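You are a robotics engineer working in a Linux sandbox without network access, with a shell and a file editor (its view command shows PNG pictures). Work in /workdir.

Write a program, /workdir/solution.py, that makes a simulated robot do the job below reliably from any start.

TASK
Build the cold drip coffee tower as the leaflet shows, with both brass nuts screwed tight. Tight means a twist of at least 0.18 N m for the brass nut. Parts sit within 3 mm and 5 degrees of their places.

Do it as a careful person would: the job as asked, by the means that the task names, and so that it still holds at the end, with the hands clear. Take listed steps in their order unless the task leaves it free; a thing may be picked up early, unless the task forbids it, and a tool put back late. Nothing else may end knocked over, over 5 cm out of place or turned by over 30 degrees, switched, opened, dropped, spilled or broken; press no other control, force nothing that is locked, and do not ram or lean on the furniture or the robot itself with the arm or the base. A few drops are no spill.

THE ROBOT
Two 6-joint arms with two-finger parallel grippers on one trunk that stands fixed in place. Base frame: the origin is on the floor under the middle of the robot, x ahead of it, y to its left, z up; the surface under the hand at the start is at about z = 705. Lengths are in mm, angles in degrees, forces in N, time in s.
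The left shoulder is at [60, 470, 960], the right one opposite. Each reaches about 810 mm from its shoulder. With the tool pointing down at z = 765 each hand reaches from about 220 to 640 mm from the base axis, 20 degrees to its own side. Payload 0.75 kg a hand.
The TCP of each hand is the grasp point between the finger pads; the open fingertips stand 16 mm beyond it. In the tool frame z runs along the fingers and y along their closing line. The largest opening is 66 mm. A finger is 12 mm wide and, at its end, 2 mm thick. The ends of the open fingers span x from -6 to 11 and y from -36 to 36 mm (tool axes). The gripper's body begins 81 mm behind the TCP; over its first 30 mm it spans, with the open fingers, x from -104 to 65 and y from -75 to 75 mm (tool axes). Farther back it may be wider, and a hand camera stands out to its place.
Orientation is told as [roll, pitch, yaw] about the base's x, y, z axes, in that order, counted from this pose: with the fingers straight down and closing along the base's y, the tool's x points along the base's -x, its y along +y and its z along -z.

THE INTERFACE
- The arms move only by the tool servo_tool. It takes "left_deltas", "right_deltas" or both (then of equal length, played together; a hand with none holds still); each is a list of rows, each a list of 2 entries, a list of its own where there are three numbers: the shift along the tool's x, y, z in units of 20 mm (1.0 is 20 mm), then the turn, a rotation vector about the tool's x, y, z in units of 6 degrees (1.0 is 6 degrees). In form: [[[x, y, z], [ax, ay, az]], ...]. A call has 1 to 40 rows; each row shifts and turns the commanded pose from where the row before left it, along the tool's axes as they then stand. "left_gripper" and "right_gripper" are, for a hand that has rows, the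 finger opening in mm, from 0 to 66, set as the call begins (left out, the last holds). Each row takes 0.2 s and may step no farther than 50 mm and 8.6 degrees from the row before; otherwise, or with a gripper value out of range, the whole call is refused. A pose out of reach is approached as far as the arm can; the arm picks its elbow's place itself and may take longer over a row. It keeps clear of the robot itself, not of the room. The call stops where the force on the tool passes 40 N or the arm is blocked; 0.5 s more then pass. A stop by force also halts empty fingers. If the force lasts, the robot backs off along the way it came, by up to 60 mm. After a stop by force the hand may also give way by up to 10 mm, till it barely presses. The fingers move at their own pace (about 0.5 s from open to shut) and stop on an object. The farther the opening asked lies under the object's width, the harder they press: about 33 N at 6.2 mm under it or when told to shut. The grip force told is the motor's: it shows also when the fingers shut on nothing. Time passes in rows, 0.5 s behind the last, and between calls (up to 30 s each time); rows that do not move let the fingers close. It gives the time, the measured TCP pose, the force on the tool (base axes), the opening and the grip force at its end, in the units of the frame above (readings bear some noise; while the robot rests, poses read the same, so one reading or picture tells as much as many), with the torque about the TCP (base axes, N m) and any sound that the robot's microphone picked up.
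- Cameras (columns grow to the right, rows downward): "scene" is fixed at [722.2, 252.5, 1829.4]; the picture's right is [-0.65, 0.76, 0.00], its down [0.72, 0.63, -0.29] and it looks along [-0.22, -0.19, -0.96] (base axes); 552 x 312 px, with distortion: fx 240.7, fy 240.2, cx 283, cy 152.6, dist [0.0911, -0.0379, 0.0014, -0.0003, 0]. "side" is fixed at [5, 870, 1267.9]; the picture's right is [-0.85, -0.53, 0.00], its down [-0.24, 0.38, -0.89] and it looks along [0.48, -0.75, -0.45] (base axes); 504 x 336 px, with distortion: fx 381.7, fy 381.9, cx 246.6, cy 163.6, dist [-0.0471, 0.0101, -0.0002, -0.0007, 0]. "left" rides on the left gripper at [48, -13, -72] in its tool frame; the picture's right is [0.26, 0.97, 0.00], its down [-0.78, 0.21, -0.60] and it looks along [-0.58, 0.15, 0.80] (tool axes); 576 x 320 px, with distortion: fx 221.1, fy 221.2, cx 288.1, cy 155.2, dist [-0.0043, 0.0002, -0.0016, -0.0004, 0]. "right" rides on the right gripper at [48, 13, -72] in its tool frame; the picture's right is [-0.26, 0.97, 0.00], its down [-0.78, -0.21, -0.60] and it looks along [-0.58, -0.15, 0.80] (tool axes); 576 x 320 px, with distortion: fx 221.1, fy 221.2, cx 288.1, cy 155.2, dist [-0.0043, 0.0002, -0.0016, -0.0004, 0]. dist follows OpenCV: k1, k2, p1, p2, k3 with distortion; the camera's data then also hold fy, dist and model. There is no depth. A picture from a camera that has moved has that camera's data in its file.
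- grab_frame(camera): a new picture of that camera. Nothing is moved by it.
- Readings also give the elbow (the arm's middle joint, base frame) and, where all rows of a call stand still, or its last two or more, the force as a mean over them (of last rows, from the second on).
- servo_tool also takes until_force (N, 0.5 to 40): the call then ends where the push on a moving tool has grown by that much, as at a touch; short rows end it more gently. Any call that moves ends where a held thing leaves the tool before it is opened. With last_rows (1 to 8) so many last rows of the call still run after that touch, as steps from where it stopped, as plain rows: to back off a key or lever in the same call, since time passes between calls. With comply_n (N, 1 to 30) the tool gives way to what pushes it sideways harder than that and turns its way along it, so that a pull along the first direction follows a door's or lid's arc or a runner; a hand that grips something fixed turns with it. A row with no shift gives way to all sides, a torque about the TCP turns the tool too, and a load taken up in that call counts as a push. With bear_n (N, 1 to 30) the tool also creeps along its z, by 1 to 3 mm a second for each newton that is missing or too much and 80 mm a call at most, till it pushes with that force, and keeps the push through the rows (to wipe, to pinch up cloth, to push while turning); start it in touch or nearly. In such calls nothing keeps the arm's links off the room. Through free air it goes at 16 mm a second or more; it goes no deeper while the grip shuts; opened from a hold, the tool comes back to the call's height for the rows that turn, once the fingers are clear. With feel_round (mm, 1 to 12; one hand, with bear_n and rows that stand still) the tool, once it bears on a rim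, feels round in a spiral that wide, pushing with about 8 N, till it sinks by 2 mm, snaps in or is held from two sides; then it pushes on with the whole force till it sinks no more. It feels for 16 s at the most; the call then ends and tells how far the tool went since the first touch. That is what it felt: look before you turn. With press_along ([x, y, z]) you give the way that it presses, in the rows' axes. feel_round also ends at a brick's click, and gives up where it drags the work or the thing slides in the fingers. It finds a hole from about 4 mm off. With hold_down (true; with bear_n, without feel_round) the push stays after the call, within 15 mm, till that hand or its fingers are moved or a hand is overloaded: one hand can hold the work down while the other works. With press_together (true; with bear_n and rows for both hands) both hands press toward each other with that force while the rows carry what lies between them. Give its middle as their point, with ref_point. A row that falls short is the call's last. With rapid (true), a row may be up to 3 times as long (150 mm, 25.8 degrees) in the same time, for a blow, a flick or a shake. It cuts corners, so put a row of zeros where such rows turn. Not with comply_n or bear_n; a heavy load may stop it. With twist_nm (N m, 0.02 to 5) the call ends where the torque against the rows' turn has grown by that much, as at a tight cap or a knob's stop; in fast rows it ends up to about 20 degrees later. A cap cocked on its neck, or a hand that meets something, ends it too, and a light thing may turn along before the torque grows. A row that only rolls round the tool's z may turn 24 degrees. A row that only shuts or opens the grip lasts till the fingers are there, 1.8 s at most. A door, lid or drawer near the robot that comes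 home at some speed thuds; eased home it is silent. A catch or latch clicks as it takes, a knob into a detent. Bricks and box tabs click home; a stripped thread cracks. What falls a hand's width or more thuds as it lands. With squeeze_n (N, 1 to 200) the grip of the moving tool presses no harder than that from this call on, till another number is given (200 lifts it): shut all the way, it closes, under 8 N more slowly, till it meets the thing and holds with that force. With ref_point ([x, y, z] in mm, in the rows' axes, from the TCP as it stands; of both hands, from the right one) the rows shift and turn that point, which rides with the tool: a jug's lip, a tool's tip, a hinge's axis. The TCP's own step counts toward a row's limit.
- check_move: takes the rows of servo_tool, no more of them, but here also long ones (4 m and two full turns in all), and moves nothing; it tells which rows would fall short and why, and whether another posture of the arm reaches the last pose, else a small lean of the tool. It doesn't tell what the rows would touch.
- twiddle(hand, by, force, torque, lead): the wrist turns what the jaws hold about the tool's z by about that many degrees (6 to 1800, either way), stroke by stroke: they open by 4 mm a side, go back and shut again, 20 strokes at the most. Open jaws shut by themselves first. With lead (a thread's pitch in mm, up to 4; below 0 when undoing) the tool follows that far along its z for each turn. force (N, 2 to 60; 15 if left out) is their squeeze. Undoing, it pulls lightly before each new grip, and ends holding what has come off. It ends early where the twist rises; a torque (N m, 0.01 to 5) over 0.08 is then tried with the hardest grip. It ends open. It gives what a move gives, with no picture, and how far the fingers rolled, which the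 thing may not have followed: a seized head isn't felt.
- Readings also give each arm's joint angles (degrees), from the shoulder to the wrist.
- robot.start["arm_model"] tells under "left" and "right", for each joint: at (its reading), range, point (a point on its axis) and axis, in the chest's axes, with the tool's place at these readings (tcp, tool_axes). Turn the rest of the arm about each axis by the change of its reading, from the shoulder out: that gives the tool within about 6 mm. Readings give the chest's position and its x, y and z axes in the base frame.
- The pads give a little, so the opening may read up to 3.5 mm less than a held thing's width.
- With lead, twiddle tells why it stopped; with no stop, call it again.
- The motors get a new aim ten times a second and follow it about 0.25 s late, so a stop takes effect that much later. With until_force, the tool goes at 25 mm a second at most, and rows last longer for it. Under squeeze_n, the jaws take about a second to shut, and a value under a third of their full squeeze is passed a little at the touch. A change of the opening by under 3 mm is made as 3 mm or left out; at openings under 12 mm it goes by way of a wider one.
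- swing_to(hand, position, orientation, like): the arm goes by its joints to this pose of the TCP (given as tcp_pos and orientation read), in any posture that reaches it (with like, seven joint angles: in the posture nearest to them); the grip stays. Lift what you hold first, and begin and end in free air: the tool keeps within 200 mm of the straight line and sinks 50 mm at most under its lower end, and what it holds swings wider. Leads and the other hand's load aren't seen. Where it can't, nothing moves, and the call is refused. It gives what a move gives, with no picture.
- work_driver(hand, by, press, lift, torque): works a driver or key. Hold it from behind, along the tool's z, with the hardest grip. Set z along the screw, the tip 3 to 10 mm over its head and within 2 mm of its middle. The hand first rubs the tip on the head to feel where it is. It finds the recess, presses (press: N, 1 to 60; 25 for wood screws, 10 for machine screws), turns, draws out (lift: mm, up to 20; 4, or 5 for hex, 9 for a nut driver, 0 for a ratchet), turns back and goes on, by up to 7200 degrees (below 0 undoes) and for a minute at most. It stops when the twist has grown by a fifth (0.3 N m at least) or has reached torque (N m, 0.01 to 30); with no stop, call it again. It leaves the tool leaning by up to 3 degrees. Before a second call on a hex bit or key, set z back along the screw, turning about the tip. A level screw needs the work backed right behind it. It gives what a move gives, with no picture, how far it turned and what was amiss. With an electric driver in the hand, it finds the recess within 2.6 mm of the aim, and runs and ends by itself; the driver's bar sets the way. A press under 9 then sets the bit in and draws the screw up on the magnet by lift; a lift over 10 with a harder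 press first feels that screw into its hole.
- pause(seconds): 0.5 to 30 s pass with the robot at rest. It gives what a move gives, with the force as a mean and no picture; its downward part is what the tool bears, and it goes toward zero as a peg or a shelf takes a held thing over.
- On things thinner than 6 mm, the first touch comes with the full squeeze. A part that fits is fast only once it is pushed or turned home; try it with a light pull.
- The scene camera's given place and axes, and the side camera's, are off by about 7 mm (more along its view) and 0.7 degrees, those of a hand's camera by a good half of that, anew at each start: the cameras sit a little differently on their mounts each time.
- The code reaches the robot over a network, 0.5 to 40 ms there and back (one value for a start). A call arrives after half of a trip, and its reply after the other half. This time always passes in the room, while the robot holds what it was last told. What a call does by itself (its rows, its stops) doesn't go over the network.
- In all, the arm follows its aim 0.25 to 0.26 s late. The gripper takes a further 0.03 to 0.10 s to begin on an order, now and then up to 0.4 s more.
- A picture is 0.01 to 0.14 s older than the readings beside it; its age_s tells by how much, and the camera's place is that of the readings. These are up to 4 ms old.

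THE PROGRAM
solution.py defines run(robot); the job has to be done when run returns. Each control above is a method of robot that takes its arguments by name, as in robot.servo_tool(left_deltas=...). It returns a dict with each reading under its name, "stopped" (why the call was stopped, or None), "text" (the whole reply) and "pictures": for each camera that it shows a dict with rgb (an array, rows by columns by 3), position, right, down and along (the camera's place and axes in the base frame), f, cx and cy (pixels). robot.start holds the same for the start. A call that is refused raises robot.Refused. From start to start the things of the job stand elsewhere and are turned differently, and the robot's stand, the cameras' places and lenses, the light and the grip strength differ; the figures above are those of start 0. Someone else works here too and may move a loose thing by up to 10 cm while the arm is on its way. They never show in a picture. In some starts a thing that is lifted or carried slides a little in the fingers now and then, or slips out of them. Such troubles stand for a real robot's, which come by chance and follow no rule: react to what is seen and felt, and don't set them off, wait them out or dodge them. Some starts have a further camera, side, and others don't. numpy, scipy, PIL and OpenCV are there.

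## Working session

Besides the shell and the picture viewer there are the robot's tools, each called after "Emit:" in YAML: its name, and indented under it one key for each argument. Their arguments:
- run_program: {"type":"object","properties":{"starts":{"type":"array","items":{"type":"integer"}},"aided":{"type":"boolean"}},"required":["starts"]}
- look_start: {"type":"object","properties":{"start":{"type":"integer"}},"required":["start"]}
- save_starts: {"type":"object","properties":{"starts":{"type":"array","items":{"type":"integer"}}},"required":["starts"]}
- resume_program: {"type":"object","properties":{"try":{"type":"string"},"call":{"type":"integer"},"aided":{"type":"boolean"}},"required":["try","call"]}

Start 0 reads:
time: 0.0
left_tcp_pos: [384.4, 163.1, 960.2]
left_orientation: [0.9, 0.9, -0.1]
left_force: [-0.4, 0.7, 0.3]
left_wrist_torque: [-0.03, -0.01, -0.01]
left_opening: 66.0
left_finger_force: 0.0
left_joint angles: [43.4, 19.8, 0.0, 82.2, 0.0, 79.3, 43.2]
left_elbow: [174.0, 362.2, 1222.0]
right_tcp_pos: [323.7, -140.6, 1031.8]
right_orientation: [-0.9, 0.7, 0.2]
right_force: [0.1, -0.1, -0.8]
right_wrist_torque: [-0.03, 0.03, -0.03]
right_opening: 66.0
right_finger_force: 0.1
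right_joint angles: [51.3, 13.1, 0.0, 78.3, 0.0, 89.7, 51.1]
right_elbow: [139.0, -371.9, 1239.0]
chest position: [-0.1, 0.1, 960.0]
chest axes: [[1.0, 0.0, 0.0], [0.0, 1.0, 0.0], [0.0, 0.0, 1.0]]
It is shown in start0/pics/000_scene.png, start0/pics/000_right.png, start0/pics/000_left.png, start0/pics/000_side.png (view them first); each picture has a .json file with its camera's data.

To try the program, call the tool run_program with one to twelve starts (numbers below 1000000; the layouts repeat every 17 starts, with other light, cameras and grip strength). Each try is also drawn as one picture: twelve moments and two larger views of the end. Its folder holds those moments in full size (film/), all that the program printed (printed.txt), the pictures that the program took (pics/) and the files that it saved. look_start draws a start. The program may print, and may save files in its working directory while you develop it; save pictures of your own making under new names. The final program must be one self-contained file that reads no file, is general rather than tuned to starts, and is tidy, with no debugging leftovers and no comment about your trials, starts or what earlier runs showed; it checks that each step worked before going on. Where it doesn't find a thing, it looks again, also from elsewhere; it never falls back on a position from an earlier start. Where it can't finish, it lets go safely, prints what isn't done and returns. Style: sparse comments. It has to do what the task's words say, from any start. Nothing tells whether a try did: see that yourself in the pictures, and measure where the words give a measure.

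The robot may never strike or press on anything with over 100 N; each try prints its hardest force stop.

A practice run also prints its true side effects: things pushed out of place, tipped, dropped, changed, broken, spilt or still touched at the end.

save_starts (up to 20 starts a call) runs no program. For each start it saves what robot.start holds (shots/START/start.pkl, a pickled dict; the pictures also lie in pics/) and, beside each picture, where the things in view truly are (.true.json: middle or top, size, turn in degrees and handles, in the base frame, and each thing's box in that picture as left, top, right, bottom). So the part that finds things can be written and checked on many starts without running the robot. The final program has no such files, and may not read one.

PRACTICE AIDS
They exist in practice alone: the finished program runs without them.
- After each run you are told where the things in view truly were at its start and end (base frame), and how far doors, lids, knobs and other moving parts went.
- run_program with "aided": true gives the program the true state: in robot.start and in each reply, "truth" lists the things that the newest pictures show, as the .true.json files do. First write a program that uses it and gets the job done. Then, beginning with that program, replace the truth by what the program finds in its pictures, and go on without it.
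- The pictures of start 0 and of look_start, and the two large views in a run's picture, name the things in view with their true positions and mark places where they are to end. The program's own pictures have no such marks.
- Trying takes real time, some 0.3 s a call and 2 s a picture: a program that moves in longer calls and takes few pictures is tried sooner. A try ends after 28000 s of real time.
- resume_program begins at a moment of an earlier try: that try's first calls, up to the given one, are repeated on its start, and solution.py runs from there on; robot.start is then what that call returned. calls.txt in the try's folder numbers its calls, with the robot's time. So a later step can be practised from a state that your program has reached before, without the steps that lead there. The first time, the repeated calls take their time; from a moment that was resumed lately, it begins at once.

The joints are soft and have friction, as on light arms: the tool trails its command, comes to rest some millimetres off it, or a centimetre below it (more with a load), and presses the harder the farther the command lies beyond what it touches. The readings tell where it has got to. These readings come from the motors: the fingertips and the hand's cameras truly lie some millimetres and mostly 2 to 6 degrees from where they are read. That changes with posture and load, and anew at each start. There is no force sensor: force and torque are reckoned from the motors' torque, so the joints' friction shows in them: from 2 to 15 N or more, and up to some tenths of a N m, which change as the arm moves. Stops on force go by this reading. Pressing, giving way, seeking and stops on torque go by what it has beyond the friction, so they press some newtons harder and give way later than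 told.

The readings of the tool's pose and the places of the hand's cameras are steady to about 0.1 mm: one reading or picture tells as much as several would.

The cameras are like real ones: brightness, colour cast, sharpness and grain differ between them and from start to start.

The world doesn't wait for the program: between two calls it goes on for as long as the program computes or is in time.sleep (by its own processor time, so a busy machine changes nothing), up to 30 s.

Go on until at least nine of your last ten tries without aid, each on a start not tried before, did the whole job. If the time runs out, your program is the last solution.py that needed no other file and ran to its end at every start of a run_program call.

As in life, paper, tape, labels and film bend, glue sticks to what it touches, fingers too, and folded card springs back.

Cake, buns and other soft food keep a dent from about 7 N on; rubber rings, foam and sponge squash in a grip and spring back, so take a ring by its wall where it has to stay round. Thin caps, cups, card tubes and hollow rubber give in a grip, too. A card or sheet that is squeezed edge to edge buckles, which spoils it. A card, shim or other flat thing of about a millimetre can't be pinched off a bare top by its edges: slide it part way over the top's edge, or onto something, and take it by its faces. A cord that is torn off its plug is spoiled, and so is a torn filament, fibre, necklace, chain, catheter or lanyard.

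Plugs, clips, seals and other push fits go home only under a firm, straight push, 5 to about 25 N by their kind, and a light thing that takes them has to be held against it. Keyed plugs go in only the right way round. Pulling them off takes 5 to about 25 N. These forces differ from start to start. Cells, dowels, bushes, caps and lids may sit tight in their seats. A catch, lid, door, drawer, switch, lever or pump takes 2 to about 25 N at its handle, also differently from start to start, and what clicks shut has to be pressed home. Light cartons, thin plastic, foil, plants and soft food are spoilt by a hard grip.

```bash
cd /workdir; ls -laR . | head -60; nproc; free -g; python3 -V; pip list 2>/dev/null | head -60
```

```text
.:
total 16
drwxr-xr-x  4 agent agent 4096 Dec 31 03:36 .
drwxr-xr-x 22 root  root  4096 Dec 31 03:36 ..
drwxr-xr-x  2 agent agent 4096 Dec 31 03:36 pics
drwxr-xr-x  3 agent agent 4096 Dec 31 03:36 start0

./pics:
total 8
drwxr-xr-x 2 agent agent 4096 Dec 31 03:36 .
drwxr-xr-x 4 agent agent 4096 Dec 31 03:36 ..

./start0:
total 12
drwxr-xr-x 3 agent agent 4096 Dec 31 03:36 .
drwxr-xr-x 4 agent agent 4096 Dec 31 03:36 ..
drwxr-xr-x 2 agent agent 4096 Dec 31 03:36 pics

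./start0/pics:
total 1220
drwxr-xr-x 2 agent agent   4096 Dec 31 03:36 .
drwxr-xr-x 3 agent agent   4096 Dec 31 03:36 ..
-rw-r--r-- 1 agent agent    275 Jan  1  1970 000_left.json
-rw-r--r-- 1 agent agent 299265 Jan  1  1970 000_left.png
-rw-r--r-- 1 agent agent    279 Jan  1  1970 000_right.json
-rw-r--r-- 1 agent agent 283218 Jan  1  1970 000_right.png
-rw-r--r-- 1 agent agent    274 Jan  1  1970 000_scene.json
-rw-r--r-- 1 agent agent 314347 Jan  1  1970 000_scene.png
-rw-r--r-- 1 agent agent    272 Jan  1  1970 000_side.json
-rw-r--r-- 1 agent agent 315627 Jan  1  1970 000_side.png
2
               total        used        free      shared  buff/cache   available
Mem:               3           0           3           0           0           3
Swap:              0           0           0
Python 3.13.15
```

View /workdir/start0/pics/000_scene.png

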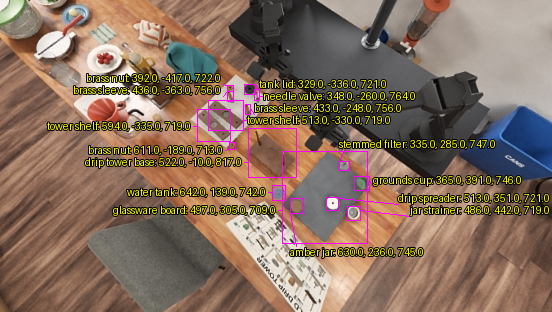

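View /workdir/start0/pics/000_side.png

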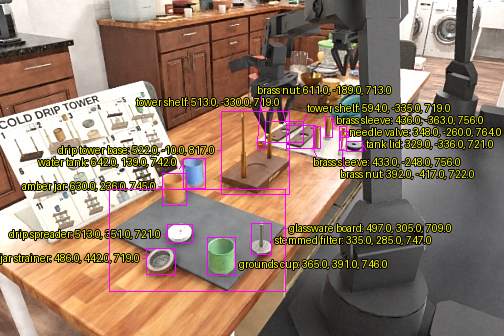

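View /workdir/start0/pics/000_left.png

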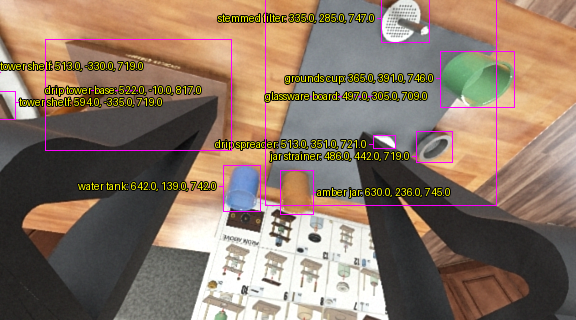

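View /workdir/start0/pics/000_right.png

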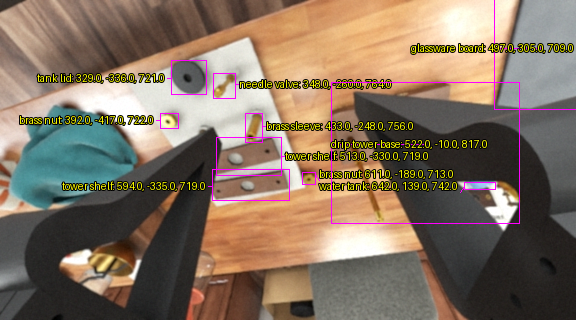

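Emit:
save_starts:
  starts: [0,1,2,3,4,5,6,7,8,9,10,11,12,13,14,15,16]

```text
shots/0: start.pkl, pics/000_scene.true.json, pics/000_right.true.json, pics/000_left.true.json, pics/000_side.true.json
shots/1: start.pkl, pics/000_scene.true.json, pics/000_right.true.json, pics/000_left.true.json, pics/000_side.true.json
shots/2: start.pkl, pics/000_scene.true.json, pics/000_right.true.json, pics/000_left.true.json, pics/000_side.true.json
shots/3: start.pkl, pics/000_scene.true.json, pics/000_right.true.json, pics/000_left.true.json, pics/000_side.true.json
shots/4: start.pkl, pics/000_scene.true.json, pics/000_right.true.json, pics/000_left.true.json, pics/000_side.true.json
shots/5: start.pkl, pics/000_scene.true.json, pics/000_right.true.json, pics/000_left.true.json, pics/000_side.true.json
shots/6: start.pkl, pics/000_scene.true.json, pics/000_right.true.json, pics/000_left.true.json, pics/000_side.true.json
shots/7: start.pkl, pics/000_scene.true.json, pics/000_right.true.json, pics/000_left.true.json, pics/000_side.true.json
shots/8: start.pkl, pics/000_scene.true.json, pics/000_right.true.json, pics/000_left.true.json, pics/000_side.true.json
shots/9: start.pkl, pics/000_scene.true.json, pics/000_right.true.json, pics/000_left.true.json, pics/000_side.true.json
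shots/10: start.pkl, pics/000_scene.true.json, pics/000_right.true.json, pics/000_left.true.json, pics/000_side.true.json
shots/11: start.pkl, pics/000_scene.true.json, pics/000_right.true.json, pics/000_left.true.json, pics/000_side.true.json
shots/12: start.pkl, pics/000_scene.true.json, pics/000_right.true.json, pics/000_left.true.json, pics/000_side.true.json
shots/13: start.pkl, pics/000_scene.true.json, pics/000_right.true.json, pics/000_left.true.json, pics/000_side.true.json
shots/14: start.pkl, pics/000_scene.true.json, pics/000_right.true.json, pics/000_left.true.json, pics/000_side.true.json
shots/15: start.pkl, pics/000_scene.true.json, pics/000_right.true.json, pics/000_left.true.json, pics/000_side.true.json
shots/16: start.pkl, pics/000_scene.true.json, pics/000_right.true.json, pics/000_left.true.json, pics/000_side.true.json
```

```bash
cd /workdir; cat start0/pics/*.json; python3 -c "
import numpy, scipy, PIL, cv2; print(numpy.__version__, scipy.__version__, PIL.__version__, cv2.__version__)"; python3 -c "import matplotlib; print(matplotlib.__version__)"; python3 -c "import torch"; python3 -c "import sklearn"; python3 -c "import numba"; which gcc g++ cc; lscpu | head -30
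```

```text
{"position": [337.2, 150.5, 1032.8], "right": [-0.2536, 0.9671, 0.0175], "down": [0.7843, 0.1951, 0.5888], "along": [0.5661, 0.163, -0.8081], "f": 221.1, "cx": 288.1, "cy": 155.2, "fy": 221.2, "dist": [-0.0043, 0.0002, -0.0016, -0.0004, 0], "model": "radial", "age_s": 0.075}{"position": [275.3, -127.7, 1105.1], "right": [0.2523, 0.9675, -0.0181], "down": [0.7828, -0.1931, 0.5915], "along": [0.5688, -0.1634, -0.8061], "f": 221.1, "cx": 288.1, "cy": 155.2, "fy": 221.2, "dist": [-0.0043, 0.0002, -0.0016, -0.0004, 0], "model": "radial", "age_s": 0.082}{"position": [722.2, 252.5, 1829.4], "right": [-0.6546, 0.7559, 0.0], "down": [0.7228, 0.626, -0.2927], "along": [-0.2213, -0.1916, -0.9562], "f": 240.7, "cx": 283.0, "cy": 152.6, "fy": 240.2, "dist": [0.0911, -0.0379, 0.0014, -0.0003, 0], "model": "radial", "age_s": 0.096}{"position": [5.0, 870.0, 1267.9], "right": [-0.8457, -0.5336, 0.0], "down": [-0.2412, 0.3823, -0.892], "along": [0.476, -0.7544, -0.452], "f": 381.7, "cx": 246.6, "cy": 163.6, "fy": 381.9, "dist": [-0.0471, 0.0101, -0.0002, -0.0007, 0], "model": "radial", "age_s": 0.079}2.3.5 1.16.1 12.3.0 4.12.0Traceback (most recent call last):
  File "<string>", line 1, in <module>
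    import matplotlib; print(matplotlib.__version__)
    ^^^^^^^^^^^^^^^^^
ModuleNotFoundError: No module named 'matplotlib'
Traceback (most recent call last):
  File "<string>", line 1, in <module>
    import torch
ModuleNotFoundError: No module named 'torch'
Traceback (most recent call last):
  File "<string>", line 1, in <module>
    import sklearn
ModuleNotFoundError: No module named 'sklearn'
Traceback (most recent call last):
  File "<string>", line 1, in <module>
    import numba
ModuleNotFoundError: No module named 'numba'
which: no gcc in (/usr/local/sbin:/usr/local/bin:/usr/sbin:/usr/bin:/sbin:/bin)
which: no g++ in (/usr/local/sbin:/usr/local/bin:/usr/sbin:/usr/bin:/sbin:/bin)
which: no cc in (/usr/local/sbin:/usr/local/bin:/usr/sbin:/usr/bin:/sbin:/bin)
bash: lscpu: command not found
```

```bash
cd /workdir; ls -R shots/0 shots/1; cat shots/0/pics/000_scene.true.json; echo; python3 -c "
import pickle, numpy as np
d=pickle.load(open('shots/0/start.pkl','rb'))
for k,v in d.items():
    if k=='pictures':
        for c,p in v.items(): print(c,{kk:(vv if kk!='rgb' else vv.shape) for kk,vv in p.items()})
    else: print(k,':',v)
"
```

```text
shots/0:
pics
start.pkl

shots/0/pics:
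000_left.json
000_left.png
000_left.true.json
000_right.json
000_right.png
000_right.true.json
000_scene.json
000_scene.png
000_scene.true.json
000_side.json
000_side.png
000_side.true.json

shots/1:
pics
start.pkl

shots/1/pics:
000_left.json
000_left.png
000_left.true.json
000_right.json
000_right.png
000_right.true.json
000_scene.json
000_scene.png
000_scene.true.json
000_side.json
000_side.png
000_side.true.json
{"time_s": 0.0, "things": [{"name": "amber jar", "centre": [630.0, 236.0, 745.0], "size": [57.0, 57.0, 62.0], "yaw": -84.0, "tilt": 0, "foot_top_z": [714.0, 776.0], "box": [290, 198, 303, 213]}, {"name": "jar strainer", "centre": [486.0, 442.0, 719.0], "size": [58.0, 58.0, 17.0], "yaw": 34.0, "tilt": 14, "foot_top_z": [701.0, 737.0], "box": [347, 206, 360, 220]}, {"name": "grounds cup", "centre": [365.0, 391.0, 746.0], "size": [54.0, 54.0, 64.0], "yaw": 162.0, "tilt": 0, "foot_top_z": [714.0, 778.0], "box": [354, 176, 369, 190]}, {"name": "stemmed filter", "centre": [335.0, 285.0, 747.0], "size": [46.0, 46.0, 66.0], "yaw": -166.0, "tilt": 0, "foot_top_z": [714.0, 780.0], "box": [339, 161, 349, 170]}, {"name": "drip spreader", "centre": [513.0, 351.0, 721.0], "size": [54.0, 54.0, 15.0], "yaw": 73.0, "tilt": 0, "foot_top_z": [714.0, 729.0], "box": [326, 197, 338, 210]}, {"name": "water tank", "centre": [642.0, 139.0, 742.0], "size": [57.0, 57.0, 74.0], "yaw": 143.0, "tilt": 0, "foot_top_z": [705.0, 779.0], "box": [272, 185, 285, 200]}, {"name": "needle valve", "centre": [348.0, -260.0, 764.0], "size": [14.0, 14.0, 100.0], "yaw": -88.0, "tilt": 0, "foot_top_z": [714.0, 814.0], "box": [254, 89, 259, 100]}, {"name": "tank lid", "centre": [329.0, -336.0, 721.0], "size": [57.0, 57.0, 15.0], "yaw": 145.0, "tilt": 0, "foot_top_z": [714.0, 729.0], "box": [244, 84, 255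, 94]}, {"name": "tower shelf", "centre": [594.0, -335.0, 719.0], "size": [190.0, 54.0, 10.0], "yaw": -93.0, "tilt": 0, "foot_top_z": [714.0, 724.0], "box": [197, 109, 230, 141]}, {"name": "brass sleeve", "centre": [433.0, -248.0, 756.0], "size": [18.0, 18.0, 84.0], "yaw": -88.0, "tilt": 0, "foot_top_z": [714.0, 798.0], "box": [245, 104, 250, 114]}, {"name": "tower shelf", "centre": [513.0, -330.0, 719.0], "size": [190.0, 54.0, 10.0], "yaw": -88.0, "tilt": 0, "foot_top_z": [714.0, 724.0], "box": [208, 100, 243, 130]}, {"name": "brass sleeve", "centre": [436.0, -363.0, 756.0], "size": [18.0, 18.0, 84.0], "yaw": -88.0, "tilt": 0, "foot_top_z": [714.0, 798.0], "box": [227, 91, 233, 101]}, {"name": "brass nut", "centre": [611.0, -189.0, 713.0], "size": [29.0, 29.0, 16.0], "yaw": -128.0, "tilt": 0, "foot_top_z": [705.0, 721.0], "box": [229, 142, 235, 149]}, {"name": "brass nut", "centre": [392.0, -417.0, 722.0], "size": [29.0, 29.0, 16.0], "yaw": 147.0, "tilt": 0, "foot_top_z": [714.0, 730.0], "box": [227, 85, 233, 91]}, {"name": "glassware board", "centre": [497.0, 305.0, 709.0], "size": [245.0, 340.0, 9.0], "yaw": -90.0, "tilt": 0, "foot_top_z": [705.0, 714.0], "box": [282, 151, 367, 243]}, {"name": "drip tower base", "centre": [522.0, -10.0, 817.0], "size": [200.0, 120.0, 223.0], "yaw": -90.0, "tilt": 0, "foot_top_z": [705.0, 928.0], "box": [248, 128, 296, 177]}]}
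stopped : None
text : time: 0.0
left_tcp_pos: [384.4, 163.1, 960.2]
left_orientation: [0.9, 0.9, -0.1]
left_force: [-0.4, 0.7, 0.3]
left_wrist_torque: [-0.03, -0.01, -0.01]
left_opening: 66.0
left_finger_force: 0.0
left_joint angles: [43.4, 19.8, 0.0, 82.2, 0.0, 79.3, 43.2]
left_elbow: [174.0, 362.2, 1222.0]
right_tcp_pos: [323.7, -140.6, 1031.8]
right_orientation: [-0.9, 0.7, 0.2]
right_force: [0.1, -0.1, -0.8]
right_wrist_torque: [-0.03, 0.03, -0.03]
right_opening: 66.0
right_finger_force: 0.1
right_joint angles: [51.3, 13.1, 0.0, 78.3, 0.0, 89.7, 51.1]
right_elbow: [139.0, -371.9, 1239.0]
chest position: [-0.1, 0.1, 960.0]
chest axes: [[1.0, 0.0, 0.0], [0.0, 1.0, 0.0], [0.0, 0.0, 1.0]]
time : 0.0
left_tcp_pos : [384.4, 163.1, 960.2]
left_orientation : [0.9, 0.9, -0.1]
left_force : [-0.4, 0.7, 0.3]
left_wrist_torque : [-0.03, -0.01, -0.01]
left_opening : 66.0
left_finger_force : 0.0
left_joint angles : [43.4, 19.8, 0.0, 82.2, 0.0, 79.3, 43.2]
left_elbow : [174.0, 362.2, 1222.0]
right_tcp_pos : [323.7, -140.6, 1031.8]
right_orientation : [-0.9, 0.7, 0.2]
right_force : [0.1, -0.1, -0.8]
right_wrist_torque : [-0.03, 0.03, -0.03]
right_opening : 66.0
right_finger_force : 0.1
right_joint angles : [51.3, 13.1, 0.0, 78.3, 0.0, 89.7, 51.1]
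right_elbow : [139.0, -371.9, 1239.0]
chest position : [-0.1, 0.1, 960.0]
chest axes : [[1.0, 0.0, 0.0], [0.0, 1.0, 0.0], [0.0, 0.0, 1.0]]
scene {'position': array([ 722.2,  252.5, 1829.4]), 'right': array([-0.6546,  0.7559,  0.    ]), 'down': array([ 0.7228,  0.626 , -0.2927]), 'along': array([-0.2213, -0.1916, -0.9562]), 'f': 240.7, 'cx': 283.0, 'cy': 152.6, 'fy': 240.2, 'dist': array([ 0.0911, -0.0379,  0.0014, -0.0003,  0.    ]), 'model': 'radial', 'age_s': 0.096, 'rgb': (312, 552, 3)}
right {'position': array([ 275.3, -127.7, 1105.1]), 'right': array([ 0.2523,  0.9675, -0.0181]), 'down': array([ 0.7828, -0.1931,  0.5915]), 'along': array([ 0.5688, -0.1634, -0.8061]), 'f': 221.1, 'cx': 288.1, 'cy': 155.2, 'fy': 221.2, 'dist': array([-0.0043,  0.0002, -0.0016, -0.0004,  0.    ]), 'model': 'radial', 'age_s': 0.082, 'rgb': (320, 576, 3)}
left {'position': array([ 337.2,  150.5, 1032.8]), 'right': array([-0.2536,  0.9671,  0.0175]), 'down': array([0.7843, 0.1951, 0.5888]), 'along': array([ 0.5661,  0.163 , -0.8081]), 'f': 221.1, 'cx': 288.1, 'cy': 155.2, 'fy': 221.2, 'dist': array([-0.0043,  0.0002, -0.0016, -0.0004,  0.    ]), 'model': 'radial', 'age_s': 0.075, 'rgb': (320, 576, 3)}
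side {'position': array([   5. ,  870. , 1267.9]), 'right': array([-0.8457, -0.5336,  0.    ]), 'down': array([-0.2412,  0.3823, -0.892 ]), 'along': array([ 0.476 , -0.7544, -0.452 ]), 'f': 381.7, 'cx': 246.6, 'cy': 163.6, 'fy': 381.9, 'dist': array([-0.0471,  0.0101, -0.0002, -0.0007,  0.    ]), 'model': 'radial', 'age_s': 0.079, 'rgb': (336, 504, 3)}
arm_model : {'left': {'at': [43.42, 19.76, 0.0, 82.21, -0.01, 79.28, 43.22], 'range': [[-175.0, 175.0], [-104.0, 70.0], [0.0, 0.0], [2.0, 178.0], [-175.0, 175.0], [-105.0, 126.0], [-175.0, 175.0]], 'point': [[60.0, 470.0, -48.0], [60.0, 470.0, 0.0], [60.0, 470.0, 0.0], [174.4, 361.8, 262.2], [316.5, 227.3, 220.7], [387.5, 160.1, 200.0], [385.9, 161.6, 95.3]], 'axis': [[0.0, 0.0, -1.0], [0.6873, 0.7264, 0.0], [0.0, 0.0, 0.0], [0.6873, 0.7264, 0.0], [-0.7106, 0.6724, 0.2073], [0.6873, 0.7263, 0.0002], [0.0156, -0.015, 0.9998]], 'slides': [False, False, False, False, False, False, False], 'tcp': [384.5, 163.1, 0.3], 'tool_axes': [[-0.9999, 0.0025, 0.0148], [0.0028, 0.9999, 0.015], [-0.0148, 0.015, -0.9998]]}, 'right': {'at': [51.33, 13.08, 0.0, 78.32, 0.01, 89.74, 51.09], 'range': [[-175.0, 175.0], [-104.0, 70.0], [0.0, 0.0], [2.0, 178.0], [-175.0, 175.0], [-105.0, 126.0], [-175.0, 175.0]], 'point': [[60.0, -470.0, -48.1], [60.0, -470.0, 0.0], [60.0, -470.0, 0.0], [138.7, -371.7, 278.8], [263.6, -215.6, 273.9], [326.1, -137.6, 271.5], [324.8, -139.2, 166.7]], 'axis': [[0.0, 0.0, 1.0], [-0.7807, 0.6249, 0.0], [0.0, 0.0, 0.0], [-0.7807, 0.6249, 0.0], [0.6247, 0.7805, -0.0243], [-0.7807, 0.6249, 0.0001], [-0.0124, -0.0153, -0.9998]], 'slides': [False, False, False, False, False, False, False], 'tcp': [323.7, -140.6, 71.8], 'tool_axes': [[-0.9999, -0.0033, 0.0117], [-0.0035, 0.9999, -0.0152], [-0.0116, -0.0153, -0.9998]]}}
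```

```bash
cd /workdir; mkdir -p tools v; cat > tools/up.py <<'E'
import sys, cv2
# up.py in out scale [l t r b]
im=cv2.imread(sys.argv[1]); s=float(sys.argv[3])
if len(sys.argv)>4:
    l,t,r,b=map(int,sys.argv[4:8]); im=im[t:b,l:r]
cv2.imwrite(sys.argv[2],cv2.resize(im,None,fx=s,fy=s,interpolation=cv2.INTER_CUBIC))
E
python3 tools/up.py shots/0/pics/000_side.png v/a.png 3; python3 tools/up.py shots/0/pics/000_scene.png v/b.png 3;python3 tools/up.py shots/0/pics/000_left.png v/c.png 3;python3 tools/up.py shots/0/pics/000_right.png v/d.png 3
```

```text
(no output)
```

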